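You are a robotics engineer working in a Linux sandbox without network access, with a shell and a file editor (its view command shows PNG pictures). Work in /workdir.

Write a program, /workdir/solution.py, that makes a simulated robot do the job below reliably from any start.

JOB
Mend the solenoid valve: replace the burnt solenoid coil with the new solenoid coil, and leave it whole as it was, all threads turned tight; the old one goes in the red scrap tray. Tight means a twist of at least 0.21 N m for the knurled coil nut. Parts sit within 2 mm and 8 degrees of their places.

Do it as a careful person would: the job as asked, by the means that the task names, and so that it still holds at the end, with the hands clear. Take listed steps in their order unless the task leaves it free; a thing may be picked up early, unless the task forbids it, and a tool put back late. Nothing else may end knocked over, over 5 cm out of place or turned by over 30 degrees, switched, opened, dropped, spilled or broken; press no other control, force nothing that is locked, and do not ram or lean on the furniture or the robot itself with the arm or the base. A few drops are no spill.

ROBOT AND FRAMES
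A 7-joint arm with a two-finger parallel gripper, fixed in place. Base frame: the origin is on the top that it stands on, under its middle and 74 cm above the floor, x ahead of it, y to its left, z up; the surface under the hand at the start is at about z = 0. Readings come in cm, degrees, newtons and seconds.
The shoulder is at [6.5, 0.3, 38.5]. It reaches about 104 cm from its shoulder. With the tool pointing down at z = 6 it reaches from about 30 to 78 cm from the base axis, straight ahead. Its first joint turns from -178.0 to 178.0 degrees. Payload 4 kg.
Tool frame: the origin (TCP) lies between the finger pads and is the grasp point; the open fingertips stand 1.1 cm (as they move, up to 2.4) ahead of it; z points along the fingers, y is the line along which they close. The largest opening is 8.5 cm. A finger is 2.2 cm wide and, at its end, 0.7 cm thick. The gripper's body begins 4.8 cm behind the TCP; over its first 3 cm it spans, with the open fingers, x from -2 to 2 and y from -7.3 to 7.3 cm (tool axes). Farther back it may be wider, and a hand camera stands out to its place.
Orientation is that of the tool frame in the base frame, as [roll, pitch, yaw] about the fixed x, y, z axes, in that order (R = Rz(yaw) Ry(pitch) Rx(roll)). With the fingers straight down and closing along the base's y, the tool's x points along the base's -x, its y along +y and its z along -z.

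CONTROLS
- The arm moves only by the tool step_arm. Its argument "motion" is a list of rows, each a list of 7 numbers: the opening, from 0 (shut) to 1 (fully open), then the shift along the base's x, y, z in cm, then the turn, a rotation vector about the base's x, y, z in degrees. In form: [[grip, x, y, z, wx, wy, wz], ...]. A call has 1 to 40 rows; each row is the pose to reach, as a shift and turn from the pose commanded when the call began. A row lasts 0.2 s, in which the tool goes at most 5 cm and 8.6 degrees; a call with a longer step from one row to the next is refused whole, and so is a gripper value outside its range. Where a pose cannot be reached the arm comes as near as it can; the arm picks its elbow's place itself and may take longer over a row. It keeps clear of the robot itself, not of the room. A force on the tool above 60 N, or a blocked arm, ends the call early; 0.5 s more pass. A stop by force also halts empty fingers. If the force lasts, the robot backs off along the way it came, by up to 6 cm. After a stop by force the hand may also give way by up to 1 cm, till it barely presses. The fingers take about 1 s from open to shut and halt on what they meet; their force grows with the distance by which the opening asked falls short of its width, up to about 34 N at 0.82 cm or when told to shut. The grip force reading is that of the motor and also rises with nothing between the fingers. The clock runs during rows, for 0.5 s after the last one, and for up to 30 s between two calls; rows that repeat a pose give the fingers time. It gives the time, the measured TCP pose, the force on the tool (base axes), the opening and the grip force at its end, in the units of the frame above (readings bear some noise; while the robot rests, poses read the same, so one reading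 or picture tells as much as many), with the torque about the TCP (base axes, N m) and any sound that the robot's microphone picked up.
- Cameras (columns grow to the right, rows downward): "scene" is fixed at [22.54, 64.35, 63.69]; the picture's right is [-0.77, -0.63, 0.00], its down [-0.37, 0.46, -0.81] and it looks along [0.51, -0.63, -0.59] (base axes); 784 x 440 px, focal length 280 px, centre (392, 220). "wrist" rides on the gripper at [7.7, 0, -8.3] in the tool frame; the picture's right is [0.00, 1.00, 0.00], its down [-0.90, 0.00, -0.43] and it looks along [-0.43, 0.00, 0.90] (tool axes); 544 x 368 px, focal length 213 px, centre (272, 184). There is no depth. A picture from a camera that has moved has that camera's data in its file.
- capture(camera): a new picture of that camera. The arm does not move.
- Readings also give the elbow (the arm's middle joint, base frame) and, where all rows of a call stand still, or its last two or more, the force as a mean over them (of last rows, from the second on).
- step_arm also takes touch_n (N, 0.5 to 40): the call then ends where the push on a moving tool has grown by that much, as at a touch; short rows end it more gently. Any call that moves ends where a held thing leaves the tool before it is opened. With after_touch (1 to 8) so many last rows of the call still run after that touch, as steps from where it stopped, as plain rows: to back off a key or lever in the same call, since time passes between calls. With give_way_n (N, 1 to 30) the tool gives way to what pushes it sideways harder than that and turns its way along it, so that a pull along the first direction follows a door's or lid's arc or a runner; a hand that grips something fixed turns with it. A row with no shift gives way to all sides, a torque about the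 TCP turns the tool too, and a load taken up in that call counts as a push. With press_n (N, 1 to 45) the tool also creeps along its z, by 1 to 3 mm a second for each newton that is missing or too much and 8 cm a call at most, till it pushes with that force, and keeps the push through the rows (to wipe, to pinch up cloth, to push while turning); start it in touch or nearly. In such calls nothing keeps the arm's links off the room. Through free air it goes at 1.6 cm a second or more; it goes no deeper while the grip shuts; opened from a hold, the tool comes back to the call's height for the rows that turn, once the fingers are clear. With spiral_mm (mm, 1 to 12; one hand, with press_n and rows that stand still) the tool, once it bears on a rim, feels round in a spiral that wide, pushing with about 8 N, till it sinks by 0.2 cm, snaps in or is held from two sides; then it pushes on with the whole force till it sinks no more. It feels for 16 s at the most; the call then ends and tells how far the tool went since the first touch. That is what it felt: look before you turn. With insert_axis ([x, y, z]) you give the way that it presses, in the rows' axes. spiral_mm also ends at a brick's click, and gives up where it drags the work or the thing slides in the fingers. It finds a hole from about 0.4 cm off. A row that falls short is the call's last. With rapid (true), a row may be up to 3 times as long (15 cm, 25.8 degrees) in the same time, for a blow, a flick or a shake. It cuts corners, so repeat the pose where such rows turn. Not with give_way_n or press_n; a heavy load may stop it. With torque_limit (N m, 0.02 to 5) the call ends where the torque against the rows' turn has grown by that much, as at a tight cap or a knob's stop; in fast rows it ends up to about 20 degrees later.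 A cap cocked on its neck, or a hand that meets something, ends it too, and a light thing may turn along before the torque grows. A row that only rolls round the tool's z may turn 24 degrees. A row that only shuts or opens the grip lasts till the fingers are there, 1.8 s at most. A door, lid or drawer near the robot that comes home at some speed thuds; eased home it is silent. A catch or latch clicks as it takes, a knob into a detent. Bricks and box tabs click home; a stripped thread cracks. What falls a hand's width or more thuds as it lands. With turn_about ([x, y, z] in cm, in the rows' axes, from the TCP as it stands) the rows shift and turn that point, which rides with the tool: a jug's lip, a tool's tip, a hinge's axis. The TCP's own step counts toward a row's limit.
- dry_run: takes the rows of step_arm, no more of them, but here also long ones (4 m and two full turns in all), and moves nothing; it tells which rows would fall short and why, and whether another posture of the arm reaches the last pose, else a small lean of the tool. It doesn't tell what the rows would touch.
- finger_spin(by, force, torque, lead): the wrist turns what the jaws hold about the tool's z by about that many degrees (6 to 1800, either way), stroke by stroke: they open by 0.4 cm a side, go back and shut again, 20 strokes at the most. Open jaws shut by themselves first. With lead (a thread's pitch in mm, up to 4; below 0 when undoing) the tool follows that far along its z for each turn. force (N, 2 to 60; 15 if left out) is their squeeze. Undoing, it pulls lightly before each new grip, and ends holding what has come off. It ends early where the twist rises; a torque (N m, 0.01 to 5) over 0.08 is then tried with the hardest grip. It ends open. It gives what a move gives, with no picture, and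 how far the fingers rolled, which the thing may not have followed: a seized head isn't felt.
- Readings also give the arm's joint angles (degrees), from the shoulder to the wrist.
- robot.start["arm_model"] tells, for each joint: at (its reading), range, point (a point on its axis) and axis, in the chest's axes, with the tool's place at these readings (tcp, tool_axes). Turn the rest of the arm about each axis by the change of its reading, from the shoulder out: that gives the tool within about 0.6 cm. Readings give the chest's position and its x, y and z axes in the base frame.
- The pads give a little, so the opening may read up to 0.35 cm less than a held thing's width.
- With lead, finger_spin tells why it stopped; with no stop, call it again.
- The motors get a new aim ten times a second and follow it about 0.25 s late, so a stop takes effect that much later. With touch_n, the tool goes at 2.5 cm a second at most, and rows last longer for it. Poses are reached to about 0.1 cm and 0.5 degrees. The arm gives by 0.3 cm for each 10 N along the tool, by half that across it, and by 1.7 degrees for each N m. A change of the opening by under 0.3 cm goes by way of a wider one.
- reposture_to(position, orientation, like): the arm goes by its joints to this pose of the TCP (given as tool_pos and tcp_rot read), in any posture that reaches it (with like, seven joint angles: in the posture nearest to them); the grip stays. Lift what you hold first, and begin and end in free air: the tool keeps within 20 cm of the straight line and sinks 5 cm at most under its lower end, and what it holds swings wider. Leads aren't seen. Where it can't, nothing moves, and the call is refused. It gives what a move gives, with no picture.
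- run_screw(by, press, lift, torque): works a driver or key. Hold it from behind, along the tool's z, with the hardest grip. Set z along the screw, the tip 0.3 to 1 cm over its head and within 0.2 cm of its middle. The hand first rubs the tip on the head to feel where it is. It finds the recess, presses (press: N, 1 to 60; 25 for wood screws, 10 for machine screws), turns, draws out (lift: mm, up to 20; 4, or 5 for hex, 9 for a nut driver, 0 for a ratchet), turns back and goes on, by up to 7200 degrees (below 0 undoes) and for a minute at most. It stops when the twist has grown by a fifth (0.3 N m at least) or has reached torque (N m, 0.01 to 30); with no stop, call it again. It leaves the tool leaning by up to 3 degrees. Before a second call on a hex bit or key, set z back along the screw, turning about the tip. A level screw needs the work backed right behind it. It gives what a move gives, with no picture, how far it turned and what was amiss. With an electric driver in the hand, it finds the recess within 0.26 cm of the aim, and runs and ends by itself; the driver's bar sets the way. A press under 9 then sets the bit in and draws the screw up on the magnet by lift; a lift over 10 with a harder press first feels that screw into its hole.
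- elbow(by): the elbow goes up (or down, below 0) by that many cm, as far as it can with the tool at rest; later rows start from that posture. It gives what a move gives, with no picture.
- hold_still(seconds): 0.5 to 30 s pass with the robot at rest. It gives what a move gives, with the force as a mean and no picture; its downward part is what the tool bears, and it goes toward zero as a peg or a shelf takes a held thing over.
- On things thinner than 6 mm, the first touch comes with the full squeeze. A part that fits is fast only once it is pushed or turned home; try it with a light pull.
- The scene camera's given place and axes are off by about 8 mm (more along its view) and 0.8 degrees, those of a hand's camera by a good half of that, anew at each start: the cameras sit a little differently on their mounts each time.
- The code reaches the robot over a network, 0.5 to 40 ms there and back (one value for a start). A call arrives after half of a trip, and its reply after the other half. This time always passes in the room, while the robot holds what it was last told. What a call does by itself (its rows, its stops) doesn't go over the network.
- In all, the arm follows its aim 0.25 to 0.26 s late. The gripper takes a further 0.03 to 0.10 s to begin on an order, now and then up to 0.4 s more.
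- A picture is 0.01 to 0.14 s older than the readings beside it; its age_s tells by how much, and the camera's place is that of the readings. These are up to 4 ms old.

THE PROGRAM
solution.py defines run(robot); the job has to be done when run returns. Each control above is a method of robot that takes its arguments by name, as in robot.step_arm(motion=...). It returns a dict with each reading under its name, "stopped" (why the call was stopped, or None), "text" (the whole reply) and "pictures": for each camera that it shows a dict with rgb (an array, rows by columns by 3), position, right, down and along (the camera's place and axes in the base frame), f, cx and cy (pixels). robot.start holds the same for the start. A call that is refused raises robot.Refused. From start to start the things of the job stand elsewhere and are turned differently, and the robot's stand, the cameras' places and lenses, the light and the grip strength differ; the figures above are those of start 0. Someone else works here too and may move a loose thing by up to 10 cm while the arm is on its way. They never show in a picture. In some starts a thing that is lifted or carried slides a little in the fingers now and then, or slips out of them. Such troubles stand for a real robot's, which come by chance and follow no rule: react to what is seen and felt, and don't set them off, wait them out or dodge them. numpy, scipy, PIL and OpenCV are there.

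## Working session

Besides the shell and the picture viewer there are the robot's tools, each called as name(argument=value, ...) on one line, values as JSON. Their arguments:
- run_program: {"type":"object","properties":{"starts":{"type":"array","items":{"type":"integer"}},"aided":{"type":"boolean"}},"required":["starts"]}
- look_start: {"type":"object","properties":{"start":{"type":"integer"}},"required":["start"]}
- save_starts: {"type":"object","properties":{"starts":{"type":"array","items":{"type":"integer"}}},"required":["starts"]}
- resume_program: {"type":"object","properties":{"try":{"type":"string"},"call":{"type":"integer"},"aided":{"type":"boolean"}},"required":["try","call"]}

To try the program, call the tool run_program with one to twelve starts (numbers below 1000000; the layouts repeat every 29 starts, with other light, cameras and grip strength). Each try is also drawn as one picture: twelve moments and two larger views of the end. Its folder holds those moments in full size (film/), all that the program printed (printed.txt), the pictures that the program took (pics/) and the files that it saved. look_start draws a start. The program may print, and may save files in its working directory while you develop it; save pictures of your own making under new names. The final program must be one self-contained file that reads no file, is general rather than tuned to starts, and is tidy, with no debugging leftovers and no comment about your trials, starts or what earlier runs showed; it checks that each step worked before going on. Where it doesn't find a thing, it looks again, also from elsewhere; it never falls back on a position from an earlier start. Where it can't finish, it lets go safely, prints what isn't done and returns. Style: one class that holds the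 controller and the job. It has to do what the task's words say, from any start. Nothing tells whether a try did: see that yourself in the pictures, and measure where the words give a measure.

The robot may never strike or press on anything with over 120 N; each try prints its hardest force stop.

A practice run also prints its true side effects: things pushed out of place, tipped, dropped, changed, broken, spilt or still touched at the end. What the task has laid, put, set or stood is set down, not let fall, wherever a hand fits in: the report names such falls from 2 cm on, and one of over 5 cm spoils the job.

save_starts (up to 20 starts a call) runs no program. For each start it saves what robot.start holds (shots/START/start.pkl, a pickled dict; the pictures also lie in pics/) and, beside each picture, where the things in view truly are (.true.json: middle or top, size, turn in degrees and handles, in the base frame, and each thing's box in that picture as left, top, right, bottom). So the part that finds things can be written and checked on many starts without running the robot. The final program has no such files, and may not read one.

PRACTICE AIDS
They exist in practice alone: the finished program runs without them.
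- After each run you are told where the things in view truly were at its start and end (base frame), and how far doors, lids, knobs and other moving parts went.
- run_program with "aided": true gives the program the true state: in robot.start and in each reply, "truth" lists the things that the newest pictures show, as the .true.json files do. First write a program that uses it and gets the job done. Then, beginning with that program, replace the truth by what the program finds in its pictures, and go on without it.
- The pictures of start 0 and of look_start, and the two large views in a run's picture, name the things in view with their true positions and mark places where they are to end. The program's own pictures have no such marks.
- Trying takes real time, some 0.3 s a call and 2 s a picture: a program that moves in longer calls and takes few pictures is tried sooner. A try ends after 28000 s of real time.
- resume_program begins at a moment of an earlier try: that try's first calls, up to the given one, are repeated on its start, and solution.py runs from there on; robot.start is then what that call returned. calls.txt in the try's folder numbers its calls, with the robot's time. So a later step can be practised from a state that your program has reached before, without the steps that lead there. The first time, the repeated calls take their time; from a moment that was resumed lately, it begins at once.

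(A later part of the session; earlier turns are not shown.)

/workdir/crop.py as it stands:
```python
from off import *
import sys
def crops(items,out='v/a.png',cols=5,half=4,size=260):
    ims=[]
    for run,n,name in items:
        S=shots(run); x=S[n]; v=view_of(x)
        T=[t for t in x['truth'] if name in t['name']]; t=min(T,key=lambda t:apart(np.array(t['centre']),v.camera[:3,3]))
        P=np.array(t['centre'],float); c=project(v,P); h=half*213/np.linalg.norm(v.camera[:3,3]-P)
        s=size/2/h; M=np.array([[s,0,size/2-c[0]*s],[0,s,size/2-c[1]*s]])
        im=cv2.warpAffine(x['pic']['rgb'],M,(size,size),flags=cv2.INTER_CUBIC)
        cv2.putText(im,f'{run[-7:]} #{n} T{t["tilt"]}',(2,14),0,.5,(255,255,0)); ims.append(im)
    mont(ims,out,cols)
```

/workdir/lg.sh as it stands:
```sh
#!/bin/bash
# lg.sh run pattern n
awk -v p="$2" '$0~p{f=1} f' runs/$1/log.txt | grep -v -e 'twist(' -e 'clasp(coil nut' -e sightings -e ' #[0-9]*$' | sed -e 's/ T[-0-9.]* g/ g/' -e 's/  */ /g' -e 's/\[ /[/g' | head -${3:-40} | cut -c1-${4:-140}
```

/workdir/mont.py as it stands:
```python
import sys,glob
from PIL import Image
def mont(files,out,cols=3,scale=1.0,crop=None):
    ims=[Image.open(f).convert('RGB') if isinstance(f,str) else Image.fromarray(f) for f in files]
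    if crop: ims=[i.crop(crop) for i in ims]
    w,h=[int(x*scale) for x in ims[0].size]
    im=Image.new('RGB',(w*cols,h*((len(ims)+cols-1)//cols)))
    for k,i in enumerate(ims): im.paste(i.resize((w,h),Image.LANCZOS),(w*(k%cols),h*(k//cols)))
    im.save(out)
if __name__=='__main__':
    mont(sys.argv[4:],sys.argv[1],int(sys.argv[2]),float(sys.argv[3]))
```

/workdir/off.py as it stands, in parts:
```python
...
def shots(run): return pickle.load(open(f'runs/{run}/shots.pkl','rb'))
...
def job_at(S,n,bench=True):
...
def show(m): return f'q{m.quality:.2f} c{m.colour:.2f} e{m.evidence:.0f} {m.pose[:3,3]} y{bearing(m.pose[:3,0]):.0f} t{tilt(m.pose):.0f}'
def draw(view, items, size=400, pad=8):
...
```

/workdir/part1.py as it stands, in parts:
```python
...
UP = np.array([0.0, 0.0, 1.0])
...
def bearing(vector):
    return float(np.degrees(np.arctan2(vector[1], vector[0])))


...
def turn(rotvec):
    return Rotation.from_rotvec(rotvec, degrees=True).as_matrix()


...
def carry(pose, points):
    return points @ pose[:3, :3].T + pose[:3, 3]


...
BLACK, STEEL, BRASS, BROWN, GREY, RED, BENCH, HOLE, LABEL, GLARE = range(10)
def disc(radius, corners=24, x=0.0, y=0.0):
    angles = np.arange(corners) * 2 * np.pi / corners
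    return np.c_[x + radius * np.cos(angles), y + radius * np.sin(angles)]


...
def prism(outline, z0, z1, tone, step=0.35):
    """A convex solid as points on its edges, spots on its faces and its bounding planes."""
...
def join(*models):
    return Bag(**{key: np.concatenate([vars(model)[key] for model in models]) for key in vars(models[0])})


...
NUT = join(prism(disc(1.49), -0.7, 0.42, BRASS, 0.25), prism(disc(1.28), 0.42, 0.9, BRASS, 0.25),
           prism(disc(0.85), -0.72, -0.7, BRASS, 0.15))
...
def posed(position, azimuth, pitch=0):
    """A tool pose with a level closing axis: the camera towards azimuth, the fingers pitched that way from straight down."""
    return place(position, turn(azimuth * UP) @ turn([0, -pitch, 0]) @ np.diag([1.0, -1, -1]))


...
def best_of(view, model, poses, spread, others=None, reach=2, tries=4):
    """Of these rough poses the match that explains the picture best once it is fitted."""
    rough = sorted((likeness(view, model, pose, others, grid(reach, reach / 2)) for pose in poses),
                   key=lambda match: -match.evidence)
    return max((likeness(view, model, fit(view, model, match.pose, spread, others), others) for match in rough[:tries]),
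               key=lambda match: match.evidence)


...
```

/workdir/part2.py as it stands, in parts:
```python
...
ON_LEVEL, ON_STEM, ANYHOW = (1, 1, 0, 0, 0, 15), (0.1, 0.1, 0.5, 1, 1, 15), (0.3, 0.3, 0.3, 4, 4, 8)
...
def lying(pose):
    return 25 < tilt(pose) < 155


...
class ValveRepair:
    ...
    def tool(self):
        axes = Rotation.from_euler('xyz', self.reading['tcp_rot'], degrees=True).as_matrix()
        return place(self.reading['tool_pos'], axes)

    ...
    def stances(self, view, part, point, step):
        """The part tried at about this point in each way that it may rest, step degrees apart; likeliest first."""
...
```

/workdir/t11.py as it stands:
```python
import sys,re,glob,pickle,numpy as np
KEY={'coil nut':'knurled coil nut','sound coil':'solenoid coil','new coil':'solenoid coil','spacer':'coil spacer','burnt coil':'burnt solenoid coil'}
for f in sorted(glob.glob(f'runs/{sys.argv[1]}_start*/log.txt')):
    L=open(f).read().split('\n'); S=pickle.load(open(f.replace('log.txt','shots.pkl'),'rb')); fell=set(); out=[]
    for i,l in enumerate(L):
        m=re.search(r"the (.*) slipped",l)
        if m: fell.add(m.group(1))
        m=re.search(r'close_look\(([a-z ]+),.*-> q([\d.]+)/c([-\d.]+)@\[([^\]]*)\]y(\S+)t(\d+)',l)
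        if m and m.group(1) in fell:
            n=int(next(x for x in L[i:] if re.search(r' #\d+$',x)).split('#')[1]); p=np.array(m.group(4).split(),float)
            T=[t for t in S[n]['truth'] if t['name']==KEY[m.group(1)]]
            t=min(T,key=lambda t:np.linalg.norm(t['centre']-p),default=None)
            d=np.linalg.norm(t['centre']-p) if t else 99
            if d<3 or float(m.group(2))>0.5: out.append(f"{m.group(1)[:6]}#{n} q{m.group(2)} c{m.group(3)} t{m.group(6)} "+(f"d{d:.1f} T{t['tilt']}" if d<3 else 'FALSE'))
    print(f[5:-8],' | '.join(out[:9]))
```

```bash
cd /workdir && cat > t12.py <<'E'
from off import *
import re,glob
SH=np.array([6.5,0.3,38.5])
def wrist_joints(tool):
    span=carry(tool,np.array([0,0,-31.0]))-SH; L=np.linalg.norm(span)
    slope=np.arccos(span[2]/L)+np.arccos(np.clip((31.45**2+L*L-42.1**2)/(2*31.45*L),-1,1))
    fore=turn(bearing(span)*UP)@turn([0,np.degrees(slope),0])
    return L,Rotation.from_matrix(fore.T@tool[:3,:3]@turn(180*UP)).as_euler('ZYZ',degrees=True)
if __name__=='__main__':
  for r in (36,40,45,50,55,60,66,72,78):
    print('r',r)
    for p in (-30,0,30,40,50,60):
        print('  p',p,' | '.join(f'{a}: {L:.0f} {q[0]:4.0f} {q[1]:3.0f} {q[2]:4.0f}' for a in (0,45,90,120,140,155) for L,q in [wrist_joints(posed([r,0,4],a,p))]))
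E
python3 t12.py 2>/dev/null; grep -h -o 'q\[.*\]' runs/020_start16/log.txt | awk 'NR%8==0' | head -20
```

```text
r 36
  p -30 0: 46   -0  47   -0 | 45: 43  -23  41   -9 | 90: 34  -67  29    5 | 120: 27 -119  35   36 | 140: 22 -144  52   42 | 155: 18 -157  70   35
  p 0 0: 30  180   4  179 | 45: 30 -180   4  134 | 90: 30  180   4   89 | 120: 30  180   4   59 | 140: 30  180   4   39 | 155: 30  180   4   24
  p 30 0: 16  179  90  179 | 45: 23  138  46  138 | 90: 34   66  29  176 | 120: 40   32  37 -171 | 140: 43   19  42 -171 | 155: 45   11  45 -174
  p 40 0: 14  179 128  178 | 45: 24  126  52  133 | 90: 37   57  39  178 | 120: 45   30  50 -171 | 140: 48   18  56 -172 | 155: 50   11  59 -174
  p 50 0: 16  175 151  174 | 45: 26  112  55  131 | 90: 41   51  49  179 | 120: 49   28  62 -172 | 140: 52   18  69 -172 | 155: 54   11  73 -174
  p 60 0: 19  162 161  160 | 45: 29   99  57  134 | 90: 44   47  60  180 | 120: 53   28  74 -172 | 140: 56   18  81 -172 | 155: 58   11  86 -174
r 40
  p -30 0: 50   -0  54   -0 | 45: 46  -21  47  -13 | 90: 38  -60  32   -6 | 120: 30 -112  32   22 | 140: 25 -141  45   31 | 155: 22 -157  59   26
  p 0 0: 34    0   4   -1 | 45: 34    0   4  -46 | 90: 34    0   4  -91 | 120: 34    0   4 -121 | 140: 34    0   4 -141 | 155: 34    0   4 -156
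  p 30 0: 20  179  72  179 | 45: 26  133  41  150 | 90: 38   59  32 -173 | 120: 44   30  42 -165 | 140: 47   18  48 -168 | 155: 49   11  52 -172
  p 40 0: 17  179 105  179 | 45: 26  124  50  144 | 90: 41   55  42 -174 | 120: 48   29  55 -167 | 140: 52   18  62 -169 | 155: 53   11  66 -173
  p 50 0: 18  178 132  178 | 45: 28  113  56  141 | 90: 44   51  53 -175 | 120: 52   29  67 -168 | 140: 56   18  75 -169 | 155: 58   11  79 -173
  p 60 0: 20  176 148  175 | 45: 31  102  61  141 | 90: 47   49  63 -175 | 120: 56   29  79 -168 | 140: 60   19  88 -169 | 155: 62   12  93 -172
r 45
  p -30 0: 55   -0  62   -0 | 45: 51  -20  54  -17 | 90: 42  -53  36  -18 | 120: 34 -101  30    5 | 140: 29 -135  38   18 | 155: 26 -154  47   17
  p 0 0: 39    0  12   -0 | 45: 39    0  12  -45 | 90: 39    0  12  -90 | 120: 39   -0  12 -120 | 140: 39    0  12 -140 | 155: 39    0  12 -155
  p 30 0: 24  180  56  180 | 45: 31  126  35  164 | 90: 42   52  36 -161 | 120: 49   27  49 -159 | 140: 52   17  56 -165 | 155: 54   10  59 -170
  p 40 0: 21  179  84  179 | 45: 30  121  47  157 | 90: 45   52  47 -165 | 120: 53   28  61 -162 | 140: 56   18  69 -166 | 155: 58   11  74 -170
  p 50 0: 21  179 110  179 | 45: 31  113  56  153 | 90: 48   51  57 -168 | 120: 56   29  73 -163 | 140: 61   19  83 -166 | 155: 63   12  88 -170
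  p 60 0: 22  178 130  178 | 45: 33  104  63  151 | 90: 51   50  68 -169 | 120: 60   30  85 -163 | 140: 64   20  97 -165 | 155: 67   13 103 -170
r 50
  p -30 0: 59   -0  70   -0 | 45: 56  -19  61  -21 | 90: 47  -47  40  -29 | 120: 39  -90  30  -12 | 140: 34 -127  32    5 | 155: 31 -150  37    9
  p 0 0: 44   -0  20   -0 | 45: 44   -0  20  -45 | 90: 44    0  20  -90 | 120: 44    0  20 -120 | 140: 44    0  20 -140 | 155: 44    0  20 -155
  p 30 0: 29  180  43  180 | 45: 35  117  30  179 | 90: 47   46  40 -151 | 120: 54   26  55 -154 | 140: 57   16  63 -161 | 155: 58   10  67 -168
  p 40 0: 26  179  68  180 | 45: 34  117  43  170 | 90: 49   49  51 -157 | 120: 57   28  68 -157 | 140: 61   18  77 -162 | 155: 63   11  83 -168
  p 50 0: 25  179  93  179 | 45: 35  112  54  164 | 90: 52   50  61 -161 | 120: 61   30  80 -158 | 140: 65   20  92 -162 | 155: 67   12  99 -168
  p 60 0: 25  179 114  179 | 45: 37  106  64  161 | 90: 55   51  71 -163 | 120: 64   32  93 -157 | 140: 69   22 107 -160 | 155: 71   15 117 -165
r 55
  p -30 0: 64   -0  79   -0 | 45: 61  -18  69  -24 | 90: 51  -43  45  -37 | 120: 43  -78  30  -28 | 140: 39 -116  27  -10 | 155: 36 -144  30   -1
  p 0 0: 49    0  27   -0 | 45: 49    0  27  -45 | 90: 49   -0  27  -90 | 120: 49    0  27 -120 | 140: 49    0  27 -140 | 155: 49   -0  27 -155
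  p 30 0: 34  180  33  180 | 45: 40  105  27 -165 | 90: 52   42  45 -143 | 120: 58   24  62 -150 | 140: 62   15  71 -158 | 155: 63   10  76 -166
  p 40 0: 31  180  56  180 | 45: 39  111  40 -178 | 90: 54   46  55 -150 | 120: 62   27  75 -152 | 140: 66   18  87 -159 | 155: 68   11  93 -166
  p 50 0: 29  179  79  180 | 45: 39  110  52  174 | 90: 56   49  65 -153 | 120: 66   30  88 -152 | 140: 70   21 103 -157 | 155: 72   14 114 -163
  p 60 0: 29  179 100  179 | 45: 40  107  62  170 | 90: 59   51  76 -156 | 120: 69   34 101 -150 | 140: 74   29 129 -147 | 155: 76   19 133 -159
r 60
  p -30 0: 69   -0  91   -0 | 45: 66  -17  78  -28 | 90: 56  -39  50  -45 | 120: 48  -67  32  -42 | 140: 43 -102  24  -27 | 155: 41 -134  23  -13
  p 0 0: 54    0  35   -0 | 45: 54   -0  35  -45 | 90: 54    0  35  -90 | 120: 54    0  35 -120 | 140: 54    0  35 -140 | 155: 54    0  35 -155
  p 30 0: 39  179  24 -180 | 45: 45   91  26 -147 | 90: 56   38  51 -135 | 120: 63   23  70 -145 | 140: 67   15  81 -155 | 155: 68    9  87 -164
  p 40 0: 35  180  46  180 | 45: 43  104  37 -166 | 90: 58   44  60 -142 | 120: 67   27  83 -146 | 140: 71   19  99 -154 | 155: 73   12 111 -162
  p 50 0: 33  180  67  180 | 45: 43  107  49 -176 | 90: 60   48  70 -146 | 120: 70   31  98 -145 | 140: 75   25 123 -147 | 155: 77   16 127 -159
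  p 60 0: 33  179  87  180 | 45: 44  106  60  179 | 90: 63   52  80 -148 | 120: 73   40 118 -136 | 140: 78   30 129 -146 | 155: 81   20 134 -158
r 66
  p -30 0: 75   -0 114   -0 | 45: 72  -17  94  -34 | 90: 62  -35  58  -53 | 120: 54  -56  35  -58 | 140: 49  -83  23  -51 | 155: 47 -114  17  -36
  p 0 0: 60   -0  44   -0 | 45: 60   -0  44  -45 | 90: 60    0  44  -90 | 120: 60   -0  44 -120 | 140: 60   -0  44 -140 | 155: 60   -0  44 -155
  p 30 0: 45  179  14 -180 | 45: 50   74  26 -126 | 90: 62   35  58 -127 | 120: 69   22  82 -139 | 140: 73   15  99 -149 | 155: 74   10 112 -159
  p 40 0: 41  180  35 -180 | 45: 49   93  35 -150 | 90: 64   41  67 -133 | 120: 72   28  99 -137 | 140: 77   21 116 -146 | 155: 79   14 120 -159
  p 50 0: 39  180  55  180 | 45: 48  102  46 -163 | 90: 66   47  76 -136 | 120: 76   36 115 -132 | 140: 81   26 123 -146 | 155: 83   17 127 -158
  p 60 0: 38  180  74  180 | 45: 49  105  58 -171 | 90: 68   52  86 -137 | 120: 79   42 120 -131 | 140: 84   31 129 -144 | 155: 87   21 134 -156
r 72
  p -30 0: 81   -0 115   -0 | 45: 78  -18 108  -39 | 90: 68  -32  68  -62 | 120: 60  -47  41  -71 | 140: 55  -63  26  -73 | 155: 52  -83  15  -69
  p 0 0: 66    0  55   -0 | 45: 66    0  55  -45 | 90: 66    0  55  -90 | 120: 66    0  55 -120 | 140: 66    0  55 -140 | 155: 66    0  55 -155
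  p 30 0: 51  178   5 -178 | 45: 56   58  30 -107 | 90: 68   32  68 -119 | 120: 75   23 104 -129 | 140: 78   17 110 -145 | 155: 80   11 113 -158
  p 40 0: 47  179  25 -180 | 45: 54   81  35 -133 | 90: 69   39  76 -123 | 120: 78   30 109 -130 | 140: 83   22 117 -145 | 155: 85   14 120 -158
  p 50 0: 44  180  44 -180 | 45: 54   95  44 -150 | 90: 71   46  86 -124 | 120: 81   37 115 -130 | 140: 86   27 123 -145 | 155: 89   18 128 -157
  p 60 0: 43  180  63  180 | 45: 54  101  55 -160 | 90: 73   54  99 -118 | 120: 85   43 120 -129 | 140: 90   32 130 -143 | 155: 93   22 135 -155
r 78
  p -30 0: 87   -0 115   -0 | 45: 83  -19 108  -40 | 90: 73  -29  89  -75 | 120: 66  -39  49  -83 | 140: 61  -48  31  -92 | 155: 58  -53  19 -101
  p 0 0: 72    0  72   -0 | 45: 72    0  72  -45 | 90: 72    0  72  -90 | 120: 72    0  72 -120 | 140: 72    0  72 -140 | 155: 72    0  72 -155
  p 30 0: 57    2   5   -2 | 45: 62   45  35  -91 | 90: 74   29  91 -104 | 120: 81   23 104 -128 | 140: 84   17 110 -145 | 155: 86   11 113 -158
  p 40 0: 53  179  15 -179 | 45: 60   69  36 -116 | 90: 75   38  94 -107 | 120: 84   30 109 -129 | 140: 88   22 117 -145 | 155: 91   14 121 -157
  p 50 0: 50  180  34 -180 | 45: 59   86  43 -135 | 90: 77   47  97 -110 | 120: 87   37 115 -129 | 140: 92   27 124 -143 | 155: 95   18 128 -156
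  p 60 0: 49  180  52 -180 | 45: 59   96  52 -147 | 90: 79   55 100 -113 | 120: 90   44 120 -128 | 140: 96   33 130 -141 | 155: 98   22 135 -154
q[65, 44, 55, 110, -46, 52, -70]
q[24, 34, -8, 109, 7, 38, 100]
q[64, 42, 53, 110, -44, 51, -72]
q[65, 43, 54, 109, -44, 52, -72]
q[62, 46, 49, 112, -49, 46, -74]
q[26, 54, 41, 105, -52, 42, -45]
q[38, 63, 41, 42, -36, 83, -70]
q[62, 46, 25, 108, -34, 33, -15]
q[60, 50, 46, 112, -54, 43, -70]
q[65, 38, 56, 108, -40, 56, -80]
q[67, 38, 57, 108, -39, 56, -82]
q[65, 38, 55, 108, -39, 55, -79]
q[21, 34, -12, 108, 10, 40, 97]
q[62, 41, 49, 110, -42, 49, -74]
q[21, 34, -12, 108, 11, 39, 96]
q[20, 35, -13, 108, 12, 39, 96]
```

```bash
cd /workdir && python3 t11.py 022 | cut -c1-420; ./lg.sh 022_start24 'DROP' 30 150
```

```text
022_start0 sound #26 q1.02 c0.89 t90 d0.5 T90 | new co#37 q1.12 c0.93 t0 d0.4 T0 | new co#42 q1.05 c0.92 t90 d0.5 T90 | new co#47 q1.03 c0.90 t90 d0.6 T90 | new co#52 q0.99 c0.91 t90 d0.5 T90 | new co#57 q0.99 c0.89 t90 d0.5 T90 | new co#62 q1.04 c0.91 t90 d0.6 T90 | new co#67 q0.93 c0.89 t180 d0.4 T180 | new co#72 q1.00 c0.90 t90 d0.5 T90
022_start1 coil n#14 q1.00 c0.85 t180 d0.1 T180 | sound #18 q0.99 c0.94 t90 d0.5 T90 | sound #39 q1.04 c0.98 t90 d0.5 T90 | sound #44 q1.12 c0.97 t0 d0.5 T0 | coil n#49 q0.96 c0.83 t180 d0.1 T180 | coil n#52 q0.49 c0.25 t180 d0.7 T90 | coil n#54 q0.42 c0.20 t180 d0.7 T90
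022_start10 coil n#14 q0.80 c0.77 t180 d0.2 T180 | new co#31 q1.12 c0.95 t0 d0.5 T0 | new co#36 q1.04 c0.92 t0 d0.6 T0
022_start12 coil n#14 q1.02 c0.92 t180 d0.1 T180 | new co#25 q1.18 c0.97 t0 d0.5 T0 | new co#30 q1.12 c0.98 t0 d0.5 T0 | new co#35 q1.12 c0.96 t0 d0.5 T0 | new co#40 q1.14 c0.95 t0 d0.5 T0 | new co#44 q1.14 c0.96 t0 d0.6 T0 | new co#49 q1.13 c0.96 t0 d0.5 T0 | new co#54 q1.12 c0.96 t0 d0.5 T0 | new co#59 q1.14 c0.96 t0 d0.5 T0
022_start16 sound #16 q1.13 c0.95 t0 d0.5 T0 | new co#25 q1.10 c0.92 t0 d0.5 T0 | new co#30 q1.00 c0.92 t90 d0.5 T90 | new co#35 q1.05 c0.91 t90 d0.5 T90 | new co#41 q1.02 c0.93 t90 d0.5 T90 | new co#46 q1.03 c0.91 t90 d0.5 T90 | new co#52 q0.98 c0.94 t90 d0.5 T90 | new co#57 q1.08 c0.93 t90 d0.5 T90 | new co#62 q1.12 c0.95 t0 d0.5 T0
022_start2 coil n#14 q1.03 c0.90 t0 d0.1 T0 | spacer#19 q1.17 c1.00 t0 d0.1 T0 | new co#26 q1.13 c0.90 t0 d0.4 T0 | new co#31 q1.02 c0.91 t90 d0.5 T90 | new co#38 q1.00 c0.92 t90 d0.5 T90 | new co#43 q1.10 c0.91 t180 d0.4 T180 | new co#46 q0.93 c0.86 t90 d0.5 T90 | new co#51 q1.10 c0.89 t0 d0.4 T0 | spacer#56 q1.15 c0.99 t0 d0.1 T0
022_start21 coil n#14 q0.99 c0.86 t180 d0.1 T180 | new co#25 q1.13 c0.96 t0 d0.5 T0 | new co#30 q0.93 c0.97 t180 d1.1 T164 | new co#32 q1.00 c0.97 t180 d1.0 T164 | new co#34 q0.99 c0.97 t180 d1.0 T164 | new co#36 q1.00 c0.96 t180 d1.0 T164 | new co#38 q0.99 c0.97 t180 d1.0 T164 | new co#40 q1.00 c0.98 t180 d1.0 T164 | new co#42 q0.93 c0.96 t180 d1.0 T164
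022_start24 coil n#14 q1.02 c0.90 t0 d0.1 T0 | new co#25 q1.16 c0.98 t0 d0.5 T0 | new co#30 q1.01 c0.92 t90 d0.5 T90 | new co#36 q1.09 c0.87 t0 d0.4 T0 | new co#39 q1.15 c0.96 t0 d0.5 T0
022_start5 sound #16 q1.14 c0.98 t0 d0.5 T0
022_start9 sound #16 q1.01 c0.94 t90 d0.5 T90 | new co#27 q1.08 c0.93 t0 d0.4 T0 | new co#32 q1.03 c1.00 t180 d0.5 T180 | new co#35 q1.09 c1.00 t180 d0.6 T180 | new co#38 q0.92 c0.71 t90 d0.5 T90 | new co#43 q1.07 c0.93 t0 d0.5 T0 | new co#47 q1.13 c0.92 t0 d0.5 T0 | spacer#52 q1.16 c1.00 t0 d0.0 T0 | spacer#56 q1.15 c1.00 t0 d0.1 T0
 330.2 DROP new coil [46.55 -5.6 17.74]y48t145
 334.1 recover() -> 
 335.9 put_on(new coil) -> !!InterruptedError('the new coil slipped out of the fingers') 
 335.9 fetch(new coil) -> !!InterruptedError('the new coil slipped out of the fingers') 
 335.9 find(new coil) -> [49.67 -0.22 2.1 ]y143t90
 335.9 look_at([48.11 -5.86 15.15],36,None) -> view [43.91 -9.76 36.01]y43t180 F[0.3, 0.4, 0.7] g5.12 0.0 q[-61, 59, -107, 98, 57, 101, -2]
 335.9 move() -> False [46.7 -5.64 36.09]y48t145 F[-0.1, -0.1, -0.7] g5.12 0.1 q[-64, 62, -121, 128, 83, 88, -30]
 339.7 close_look(new coil,[49.72 -0.34 2.1 ]) -> q1.01/c0.92@[49.67 -0.22 2.1 ]y143t90 
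 339.7 look_at([49.72 -0.34 2.1 ],22) -> view [48.35 -5.68 21.79]y73t180 F[-0.5, -0.2, -0.3] g5.12 0.1 q[-51, 70, -93, 105, 70, 87, 20]
 344.7 right_way_round(new coil,[49.67 -0.22 2.1 ]y143t90) -> [49.67 -0.22 2.1 ]y143t90 
 344.7 look_at([59.92 13.34 2.1 ],22) -> view [61.23 8.05 33.05]y104t165 F[0.7, -0.3, 0.7] g5.12 0.2 q[-27, 71, -101, 64, 63, 100, 60]
 344.7 move() -> False [48.16 -5.62 33.24]y73t180 F[0.9, -0.1, -0.2] g5.12 0.1 q[-51, 60, -101, 95, 59, 97, 25]
 350.0 look_at([39.41 -13.78 2.1 ],22) -> view [40.69 -19.22 22.15]y104t180 F[-0.7, 0.0, -0.1] g5.12 0.0 q[-74, 72, -98, 110, 71, 91, 66]
 354.4 take(new coil) -> [49.61 -0.21 6.42]y143t90
 354.4 choose() -> (1.00,[49.67 -0.22 3.87]y53t180) 
 358.3 move() -> False [49.65 -0.01 4.22]y53t180 F[-0.2, -0.7, 0.3] g8.53 0.1 q[-39, 79, -69, 107, 85, 67, -12]
 365.1 clasp(new coil) -> [49.78 -0.13 4.68]y53t180 F[-1.2, 0.2, 14.4] g4.0 39.0 q[-39, 79, -69, 106, 84, 67, -11]
 367.0 move() -> False [49.7 -0.07 9. ]y53t180 F[-0.3, 0.1, -1.5] g3.95 37.2 q[-40, 75, -73, 107, 80, 70, -11]
 368.9 park() -> !!InterruptedError('the new coil slipped out of the fingers') 
 368.9 gauge() -> True [49.64 -0.25 6.36]y143t90 grip [-0.17 0.05 2.64]y-90t90 gap 3.95
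 368.9 choose() -> (0.71,[38.16 -40.1 4.71]y-46t180) 
 368.9 lower([38.16 -40.1 4.71]y-46t180) -> !!InterruptedError('the new coil slipped out of the fingers') [49.72 -0.03 19.49]y53t180 F[-0.3, 0.6, 1.0]
 368.9 move() -> !!InterruptedError('the new coil slipped out of the fingers') [49.72 -0.03 19.49]y53t180 F[-0.3, 0.6, 1.0] g0.0 34.1 q[-42, 65, -82, 
 373.8 recover() -> 
 375.4 put_on(new coil) -> 
 375.4 fetch(new coil) -> 
 375.4 find(new coil) -> [61.17 -8.16 2.14]y-93t0
 375.4 look_at([49.72 -0.18 16.9 ],36,None) -> view [46.52 -4.68 35.85]y53t180 F[1.0, 0.1, 0.2] g5.13 0.1 q[-53, 53, -98, 95, 53, 94, 7]
 375.4 move() -> False [49.43 0.01 36.03]y53t180 F[-0.6, 0.6, -0.1] g5.13 0.1 q[-44, 53, -94, 90, 53, 94, 4]
 378.6 close_look(new coil,[61.2 -8.15 2.14]) -> q1.09/c0.87@[61.17 -8.16 2.14]y-93t0 
```

```bash
cd /workdir && grep -n 'close_look(coil nut' runs/022_start1/log.txt runs/022_start2/log.txt | cut -c1-150 | head -20; cat > t10.py <<'E'
from crop import *
S=shots('022_start2')
for n,x in enumerate(S):
    T=[t for t in x['truth'] if 'nut' in t['name'] and t['tilt']>45 and t['tilt']<135]
    if T: print(n,T[0]['centre'],T[0]['tilt'],x['p'])
crops([('022_start1',n,'nut') for n in (51,52,53,54)],cols=4,half=3)
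E
OMP_NUM_THREADS=1 python3 t10.py | head -12
```

```text
runs/022_start1/log.txt:76: 201.3   close_look(coil nut,[51.98 21.13  0.85]) -> q1.00/c0.85@[51.93 21.14  0.85]y0t180 
runs/022_start1/log.txt:261: 481.9    close_look(coil nut,[51.93 21.14  0.85]) -> q0.96/c0.83@[52.   21.15  0.85]y0t180 
runs/022_start1/log.txt:278: 508.7    close_look(coil nut,[54.   19.92  1.84]) -> q0.49/c0.25@[53.62 20.34  0.85]y0t180 
runs/022_start1/log.txt:287: 516.5    close_look(coil nut,[53.6  20.2   0.85]) -> q0.42/c0.20@[53.56 20.42  0.85]y0t180 
runs/022_start2/log.txt:75: 183.3   close_look(coil nut,[25.81 41.07  0.85]) -> q1.03/c0.90@[25.83 41.09  0.85]y0t0 
runs/022_start2/log.txt:353: 585.3    close_look(coil nut,[25.83 41.09  0.85]) -> q1.01/c0.88@[25.82 41.12  0.85]y1t0 
runs/022_start2/log.txt:379: 626.1    close_look(coil nut,[32.07 52.09  0.75]) -> q0.99/c0.88@[32.19 52.05  0.85]y-8t0 
runs/022_start2/log.txt:402: 651.6    close_look(coil nut,[32.28 52.09  0.85]) -> q1.04/c0.91@[32.3  52.11  0.85]y0t0 
runs/022_start2/log.txt:429: 691.9    close_look(coil nut,[28.37 51.56  0.85]) -> q0.98/c0.88@[28.43 51.53  0.85]y0t0 
runs/022_start2/log.txt:455: 733.5    close_look(coil nut,[32.03 51.97  0.82]) -> q1.03/c0.93@[32.19 51.9   0.85]y0t0 
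runs/022_start2/log.txt:483: 770.0    close_look(coil nut,[33.03 53.92  0.85]) -> q1.02/c0.88@[33.05 53.96  0.85]y0t180 
runs/022_start2/log.txt:501: 798.1    close_look(coil nut,[34.   46.    1.66]) -> q0.47/c0.33@[34.17 46.09  0.85]y0t180 
runs/022_start2/log.txt:510: 805.2    close_look(coil nut,[34.34 46.26  0.85]) -> q0.49/c0.32@[34.54 46.21  0.85]y0t180 
95 [34.3, 46.0, 1.5] 90 [30.8  41.68 22.02]
96 [34.3, 46.0, 1.5] 90 [30.78 41.61 35.98]
97 [34.3, 46.0, 1.5] 90 [30.97 41.7  21.88]
98 [34.3, 46.0, 1.5] 90 [42.45 45.88 33.84]
99 [34.3, 46.0, 1.5] 90 [38.43 53.48 34.12]
100 [34.3, 46.0, 1.5] 90 [33.45 53.22 34.01]
101 [34.3, 46.0, 1.5] 90 [33.25 53.12 34.04]
102 [34.3, 46.0, 1.5] 90 [27.   39.35 33.85]
103 [34.3, 46.0, 1.5] 90 [38.3  38.56 34.01]
104 [34.3, 46.0, 1.5] 90 [60.54 45.92 33.94]
105 [34.3, 46.0, 1.5] 90 [47.21 69.05 34.07]
106 [34.3, 46.0, 1.5] 90 [35.85 68.98 33.91]
```

View /workdir/v/a.png

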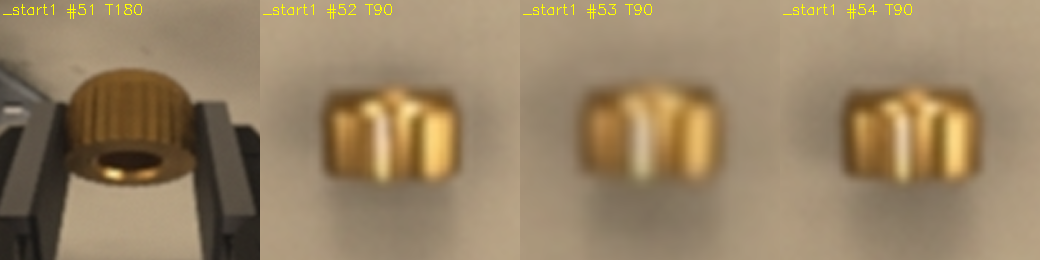

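```bash
cd /workdir && cat > t10.py <<'E'
from off import *
for run,n in (('022_start1',52),('022_start2',95)):
    S=shots(run); job,v=job_at(S,n); p=job.nut; p.fell=True
    T=[t for t in S[n]['truth'] if 'nut' in t['name']][0]; print(T)
    c=np.array(T['centre'])
    for m in job.stances(v,p,c,15)[:7]: print(show(m))
    m=best_of(v,NUT,[x.pose for x in job.stances(v,p,c,15) if lying(x.pose)],ON_LEVEL); print('L',show(m))
E
OMP_NUM_THREADS=1 python3 t10.py; ./lg.sh 022_start16 'inspect' 12 150
```

```text
{'name': 'knurled coil nut', 'centre': [53.7, 20.4, 1.5], 'size': [3.0, 3.0, 1.7], 'yaw': -40.0, 'tilt': 90, 'foot_top_z': [-0.5, 3.5]}
q0.54 c0.40 e27 [53.63 20.23  0.85] y0 t0
q0.50 c0.25 e25 [53.66 20.36  0.85] y0 t180
q0.51 c0.70 e17 [53.91 20.37  1.5 ] y45 t90
q0.45 c0.62 e12 [53.75 20.36  1.5 ] y30 t90
q0.46 c0.76 e10 [53.62 20.31  1.5 ] y-135 t90
q0.43 c0.68 e7 [53.71 20.32  1.5 ] y60 t90
q0.38 c0.71 e3 [53.58 20.27  1.5 ] y-120 t90
L q0.50 c0.70 e15 [53.74 20.46  1.5 ] y51 t90
{'name': 'knurled coil nut', 'centre': [34.3, 46.0, 1.5], 'size': [3.0, 3.0, 1.7], 'yaw': 143.0, 'tilt': 90, 'foot_top_z': [-0.6, 3.6]}
q0.54 c0.43 e27 [34.29 46.08  0.85] y0 t0
q0.52 c0.40 e25 [34.29 46.08  0.85] y0 t180
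q0.46 c0.83 e6 [34.42 46.06  1.5 ] y45 t90
q0.44 c0.80 e5 [34.46 46.1   1.5 ] y60 t90
q0.39 c0.79 e3 [34.3 46.   1.5] y-120 t90
q0.31 c0.54 e1 [34.1  45.72  1.5 ] y-90 t90
q0.21 c0.08 e0 [34.45 46.82  1.5 ] y-30 t90
L q0.48 c0.91 e7 [34.36 46.05  1.5 ] y52 t90
1131.8 inspect() -> !!RuntimeError('the sound coil does not look right on the valve') 
1131.8 seen_on_stem(coil nut) -> True [43. 20.97 15.85]y-94t0
1137.6 seen_on_stem(sound coil) -> False [43. 20.97 12.85]y-92t0
1138.9 move() -> False [42.95 20.94 23.43]y-90t180 F[-0.2, -0.6, 0.6] g3.99 0.1 q[64, 35, 52, 106, -33, 55, -87]
1142.5 recover() -> 
```

```bash
cd /workdir && cat > t10.py <<'E'
from off import *
ims=[]
PLAIN=prism(disc(1.49),-0.85,0.85,BRASS,0.25)
for run,n in (('022_start1',52),('022_start2',95)):
    S=shots(run); job,v=job_at(S,n); p=job.nut; p.fell=True
    T=[t for t in S[n]['truth'] if 'nut' in t['name']][0]
    c=np.array(T['centre'])
    for M in (NUT,PLAIN):
        p.model=M
        st=job.stances(v,p,c,15)
        m=best_of(v,M,[x.pose for x in st if lying(x.pose)],ON_LEVEL); print('L',show(m)); ims.append(draw(v,[(M,m.pose)],260))
        m=best_of(v,M,[x.pose for x in st if not lying(x.pose)],ON_LEVEL); print('U',show(m))
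mont(ims,'v/a.png',4)
E
OMP_NUM_THREADS=1 python3 t10.py
```

```text
L q0.50 c0.70 e15 [53.74 20.46  1.5 ] y51 t90
U q0.56 c0.39 e30 [53.57 20.31  0.85] y3 t0
L q0.61 c0.63 e26 [53.7  20.35  1.5 ] y51 t90
U q0.56 c0.31 e26 [53.66 20.34  0.85] y-1 t0
L q0.48 c0.91 e7 [34.36 46.05  1.5 ] y52 t90
U q0.50 c0.40 e24 [34.31 46.04  0.85] y-3 t180
L q0.64 c0.79 e27 [34.32 46.    1.5 ] y-127 t90
U q0.47 c0.24 e19 [34.59 46.3   0.85] y2 t180
```

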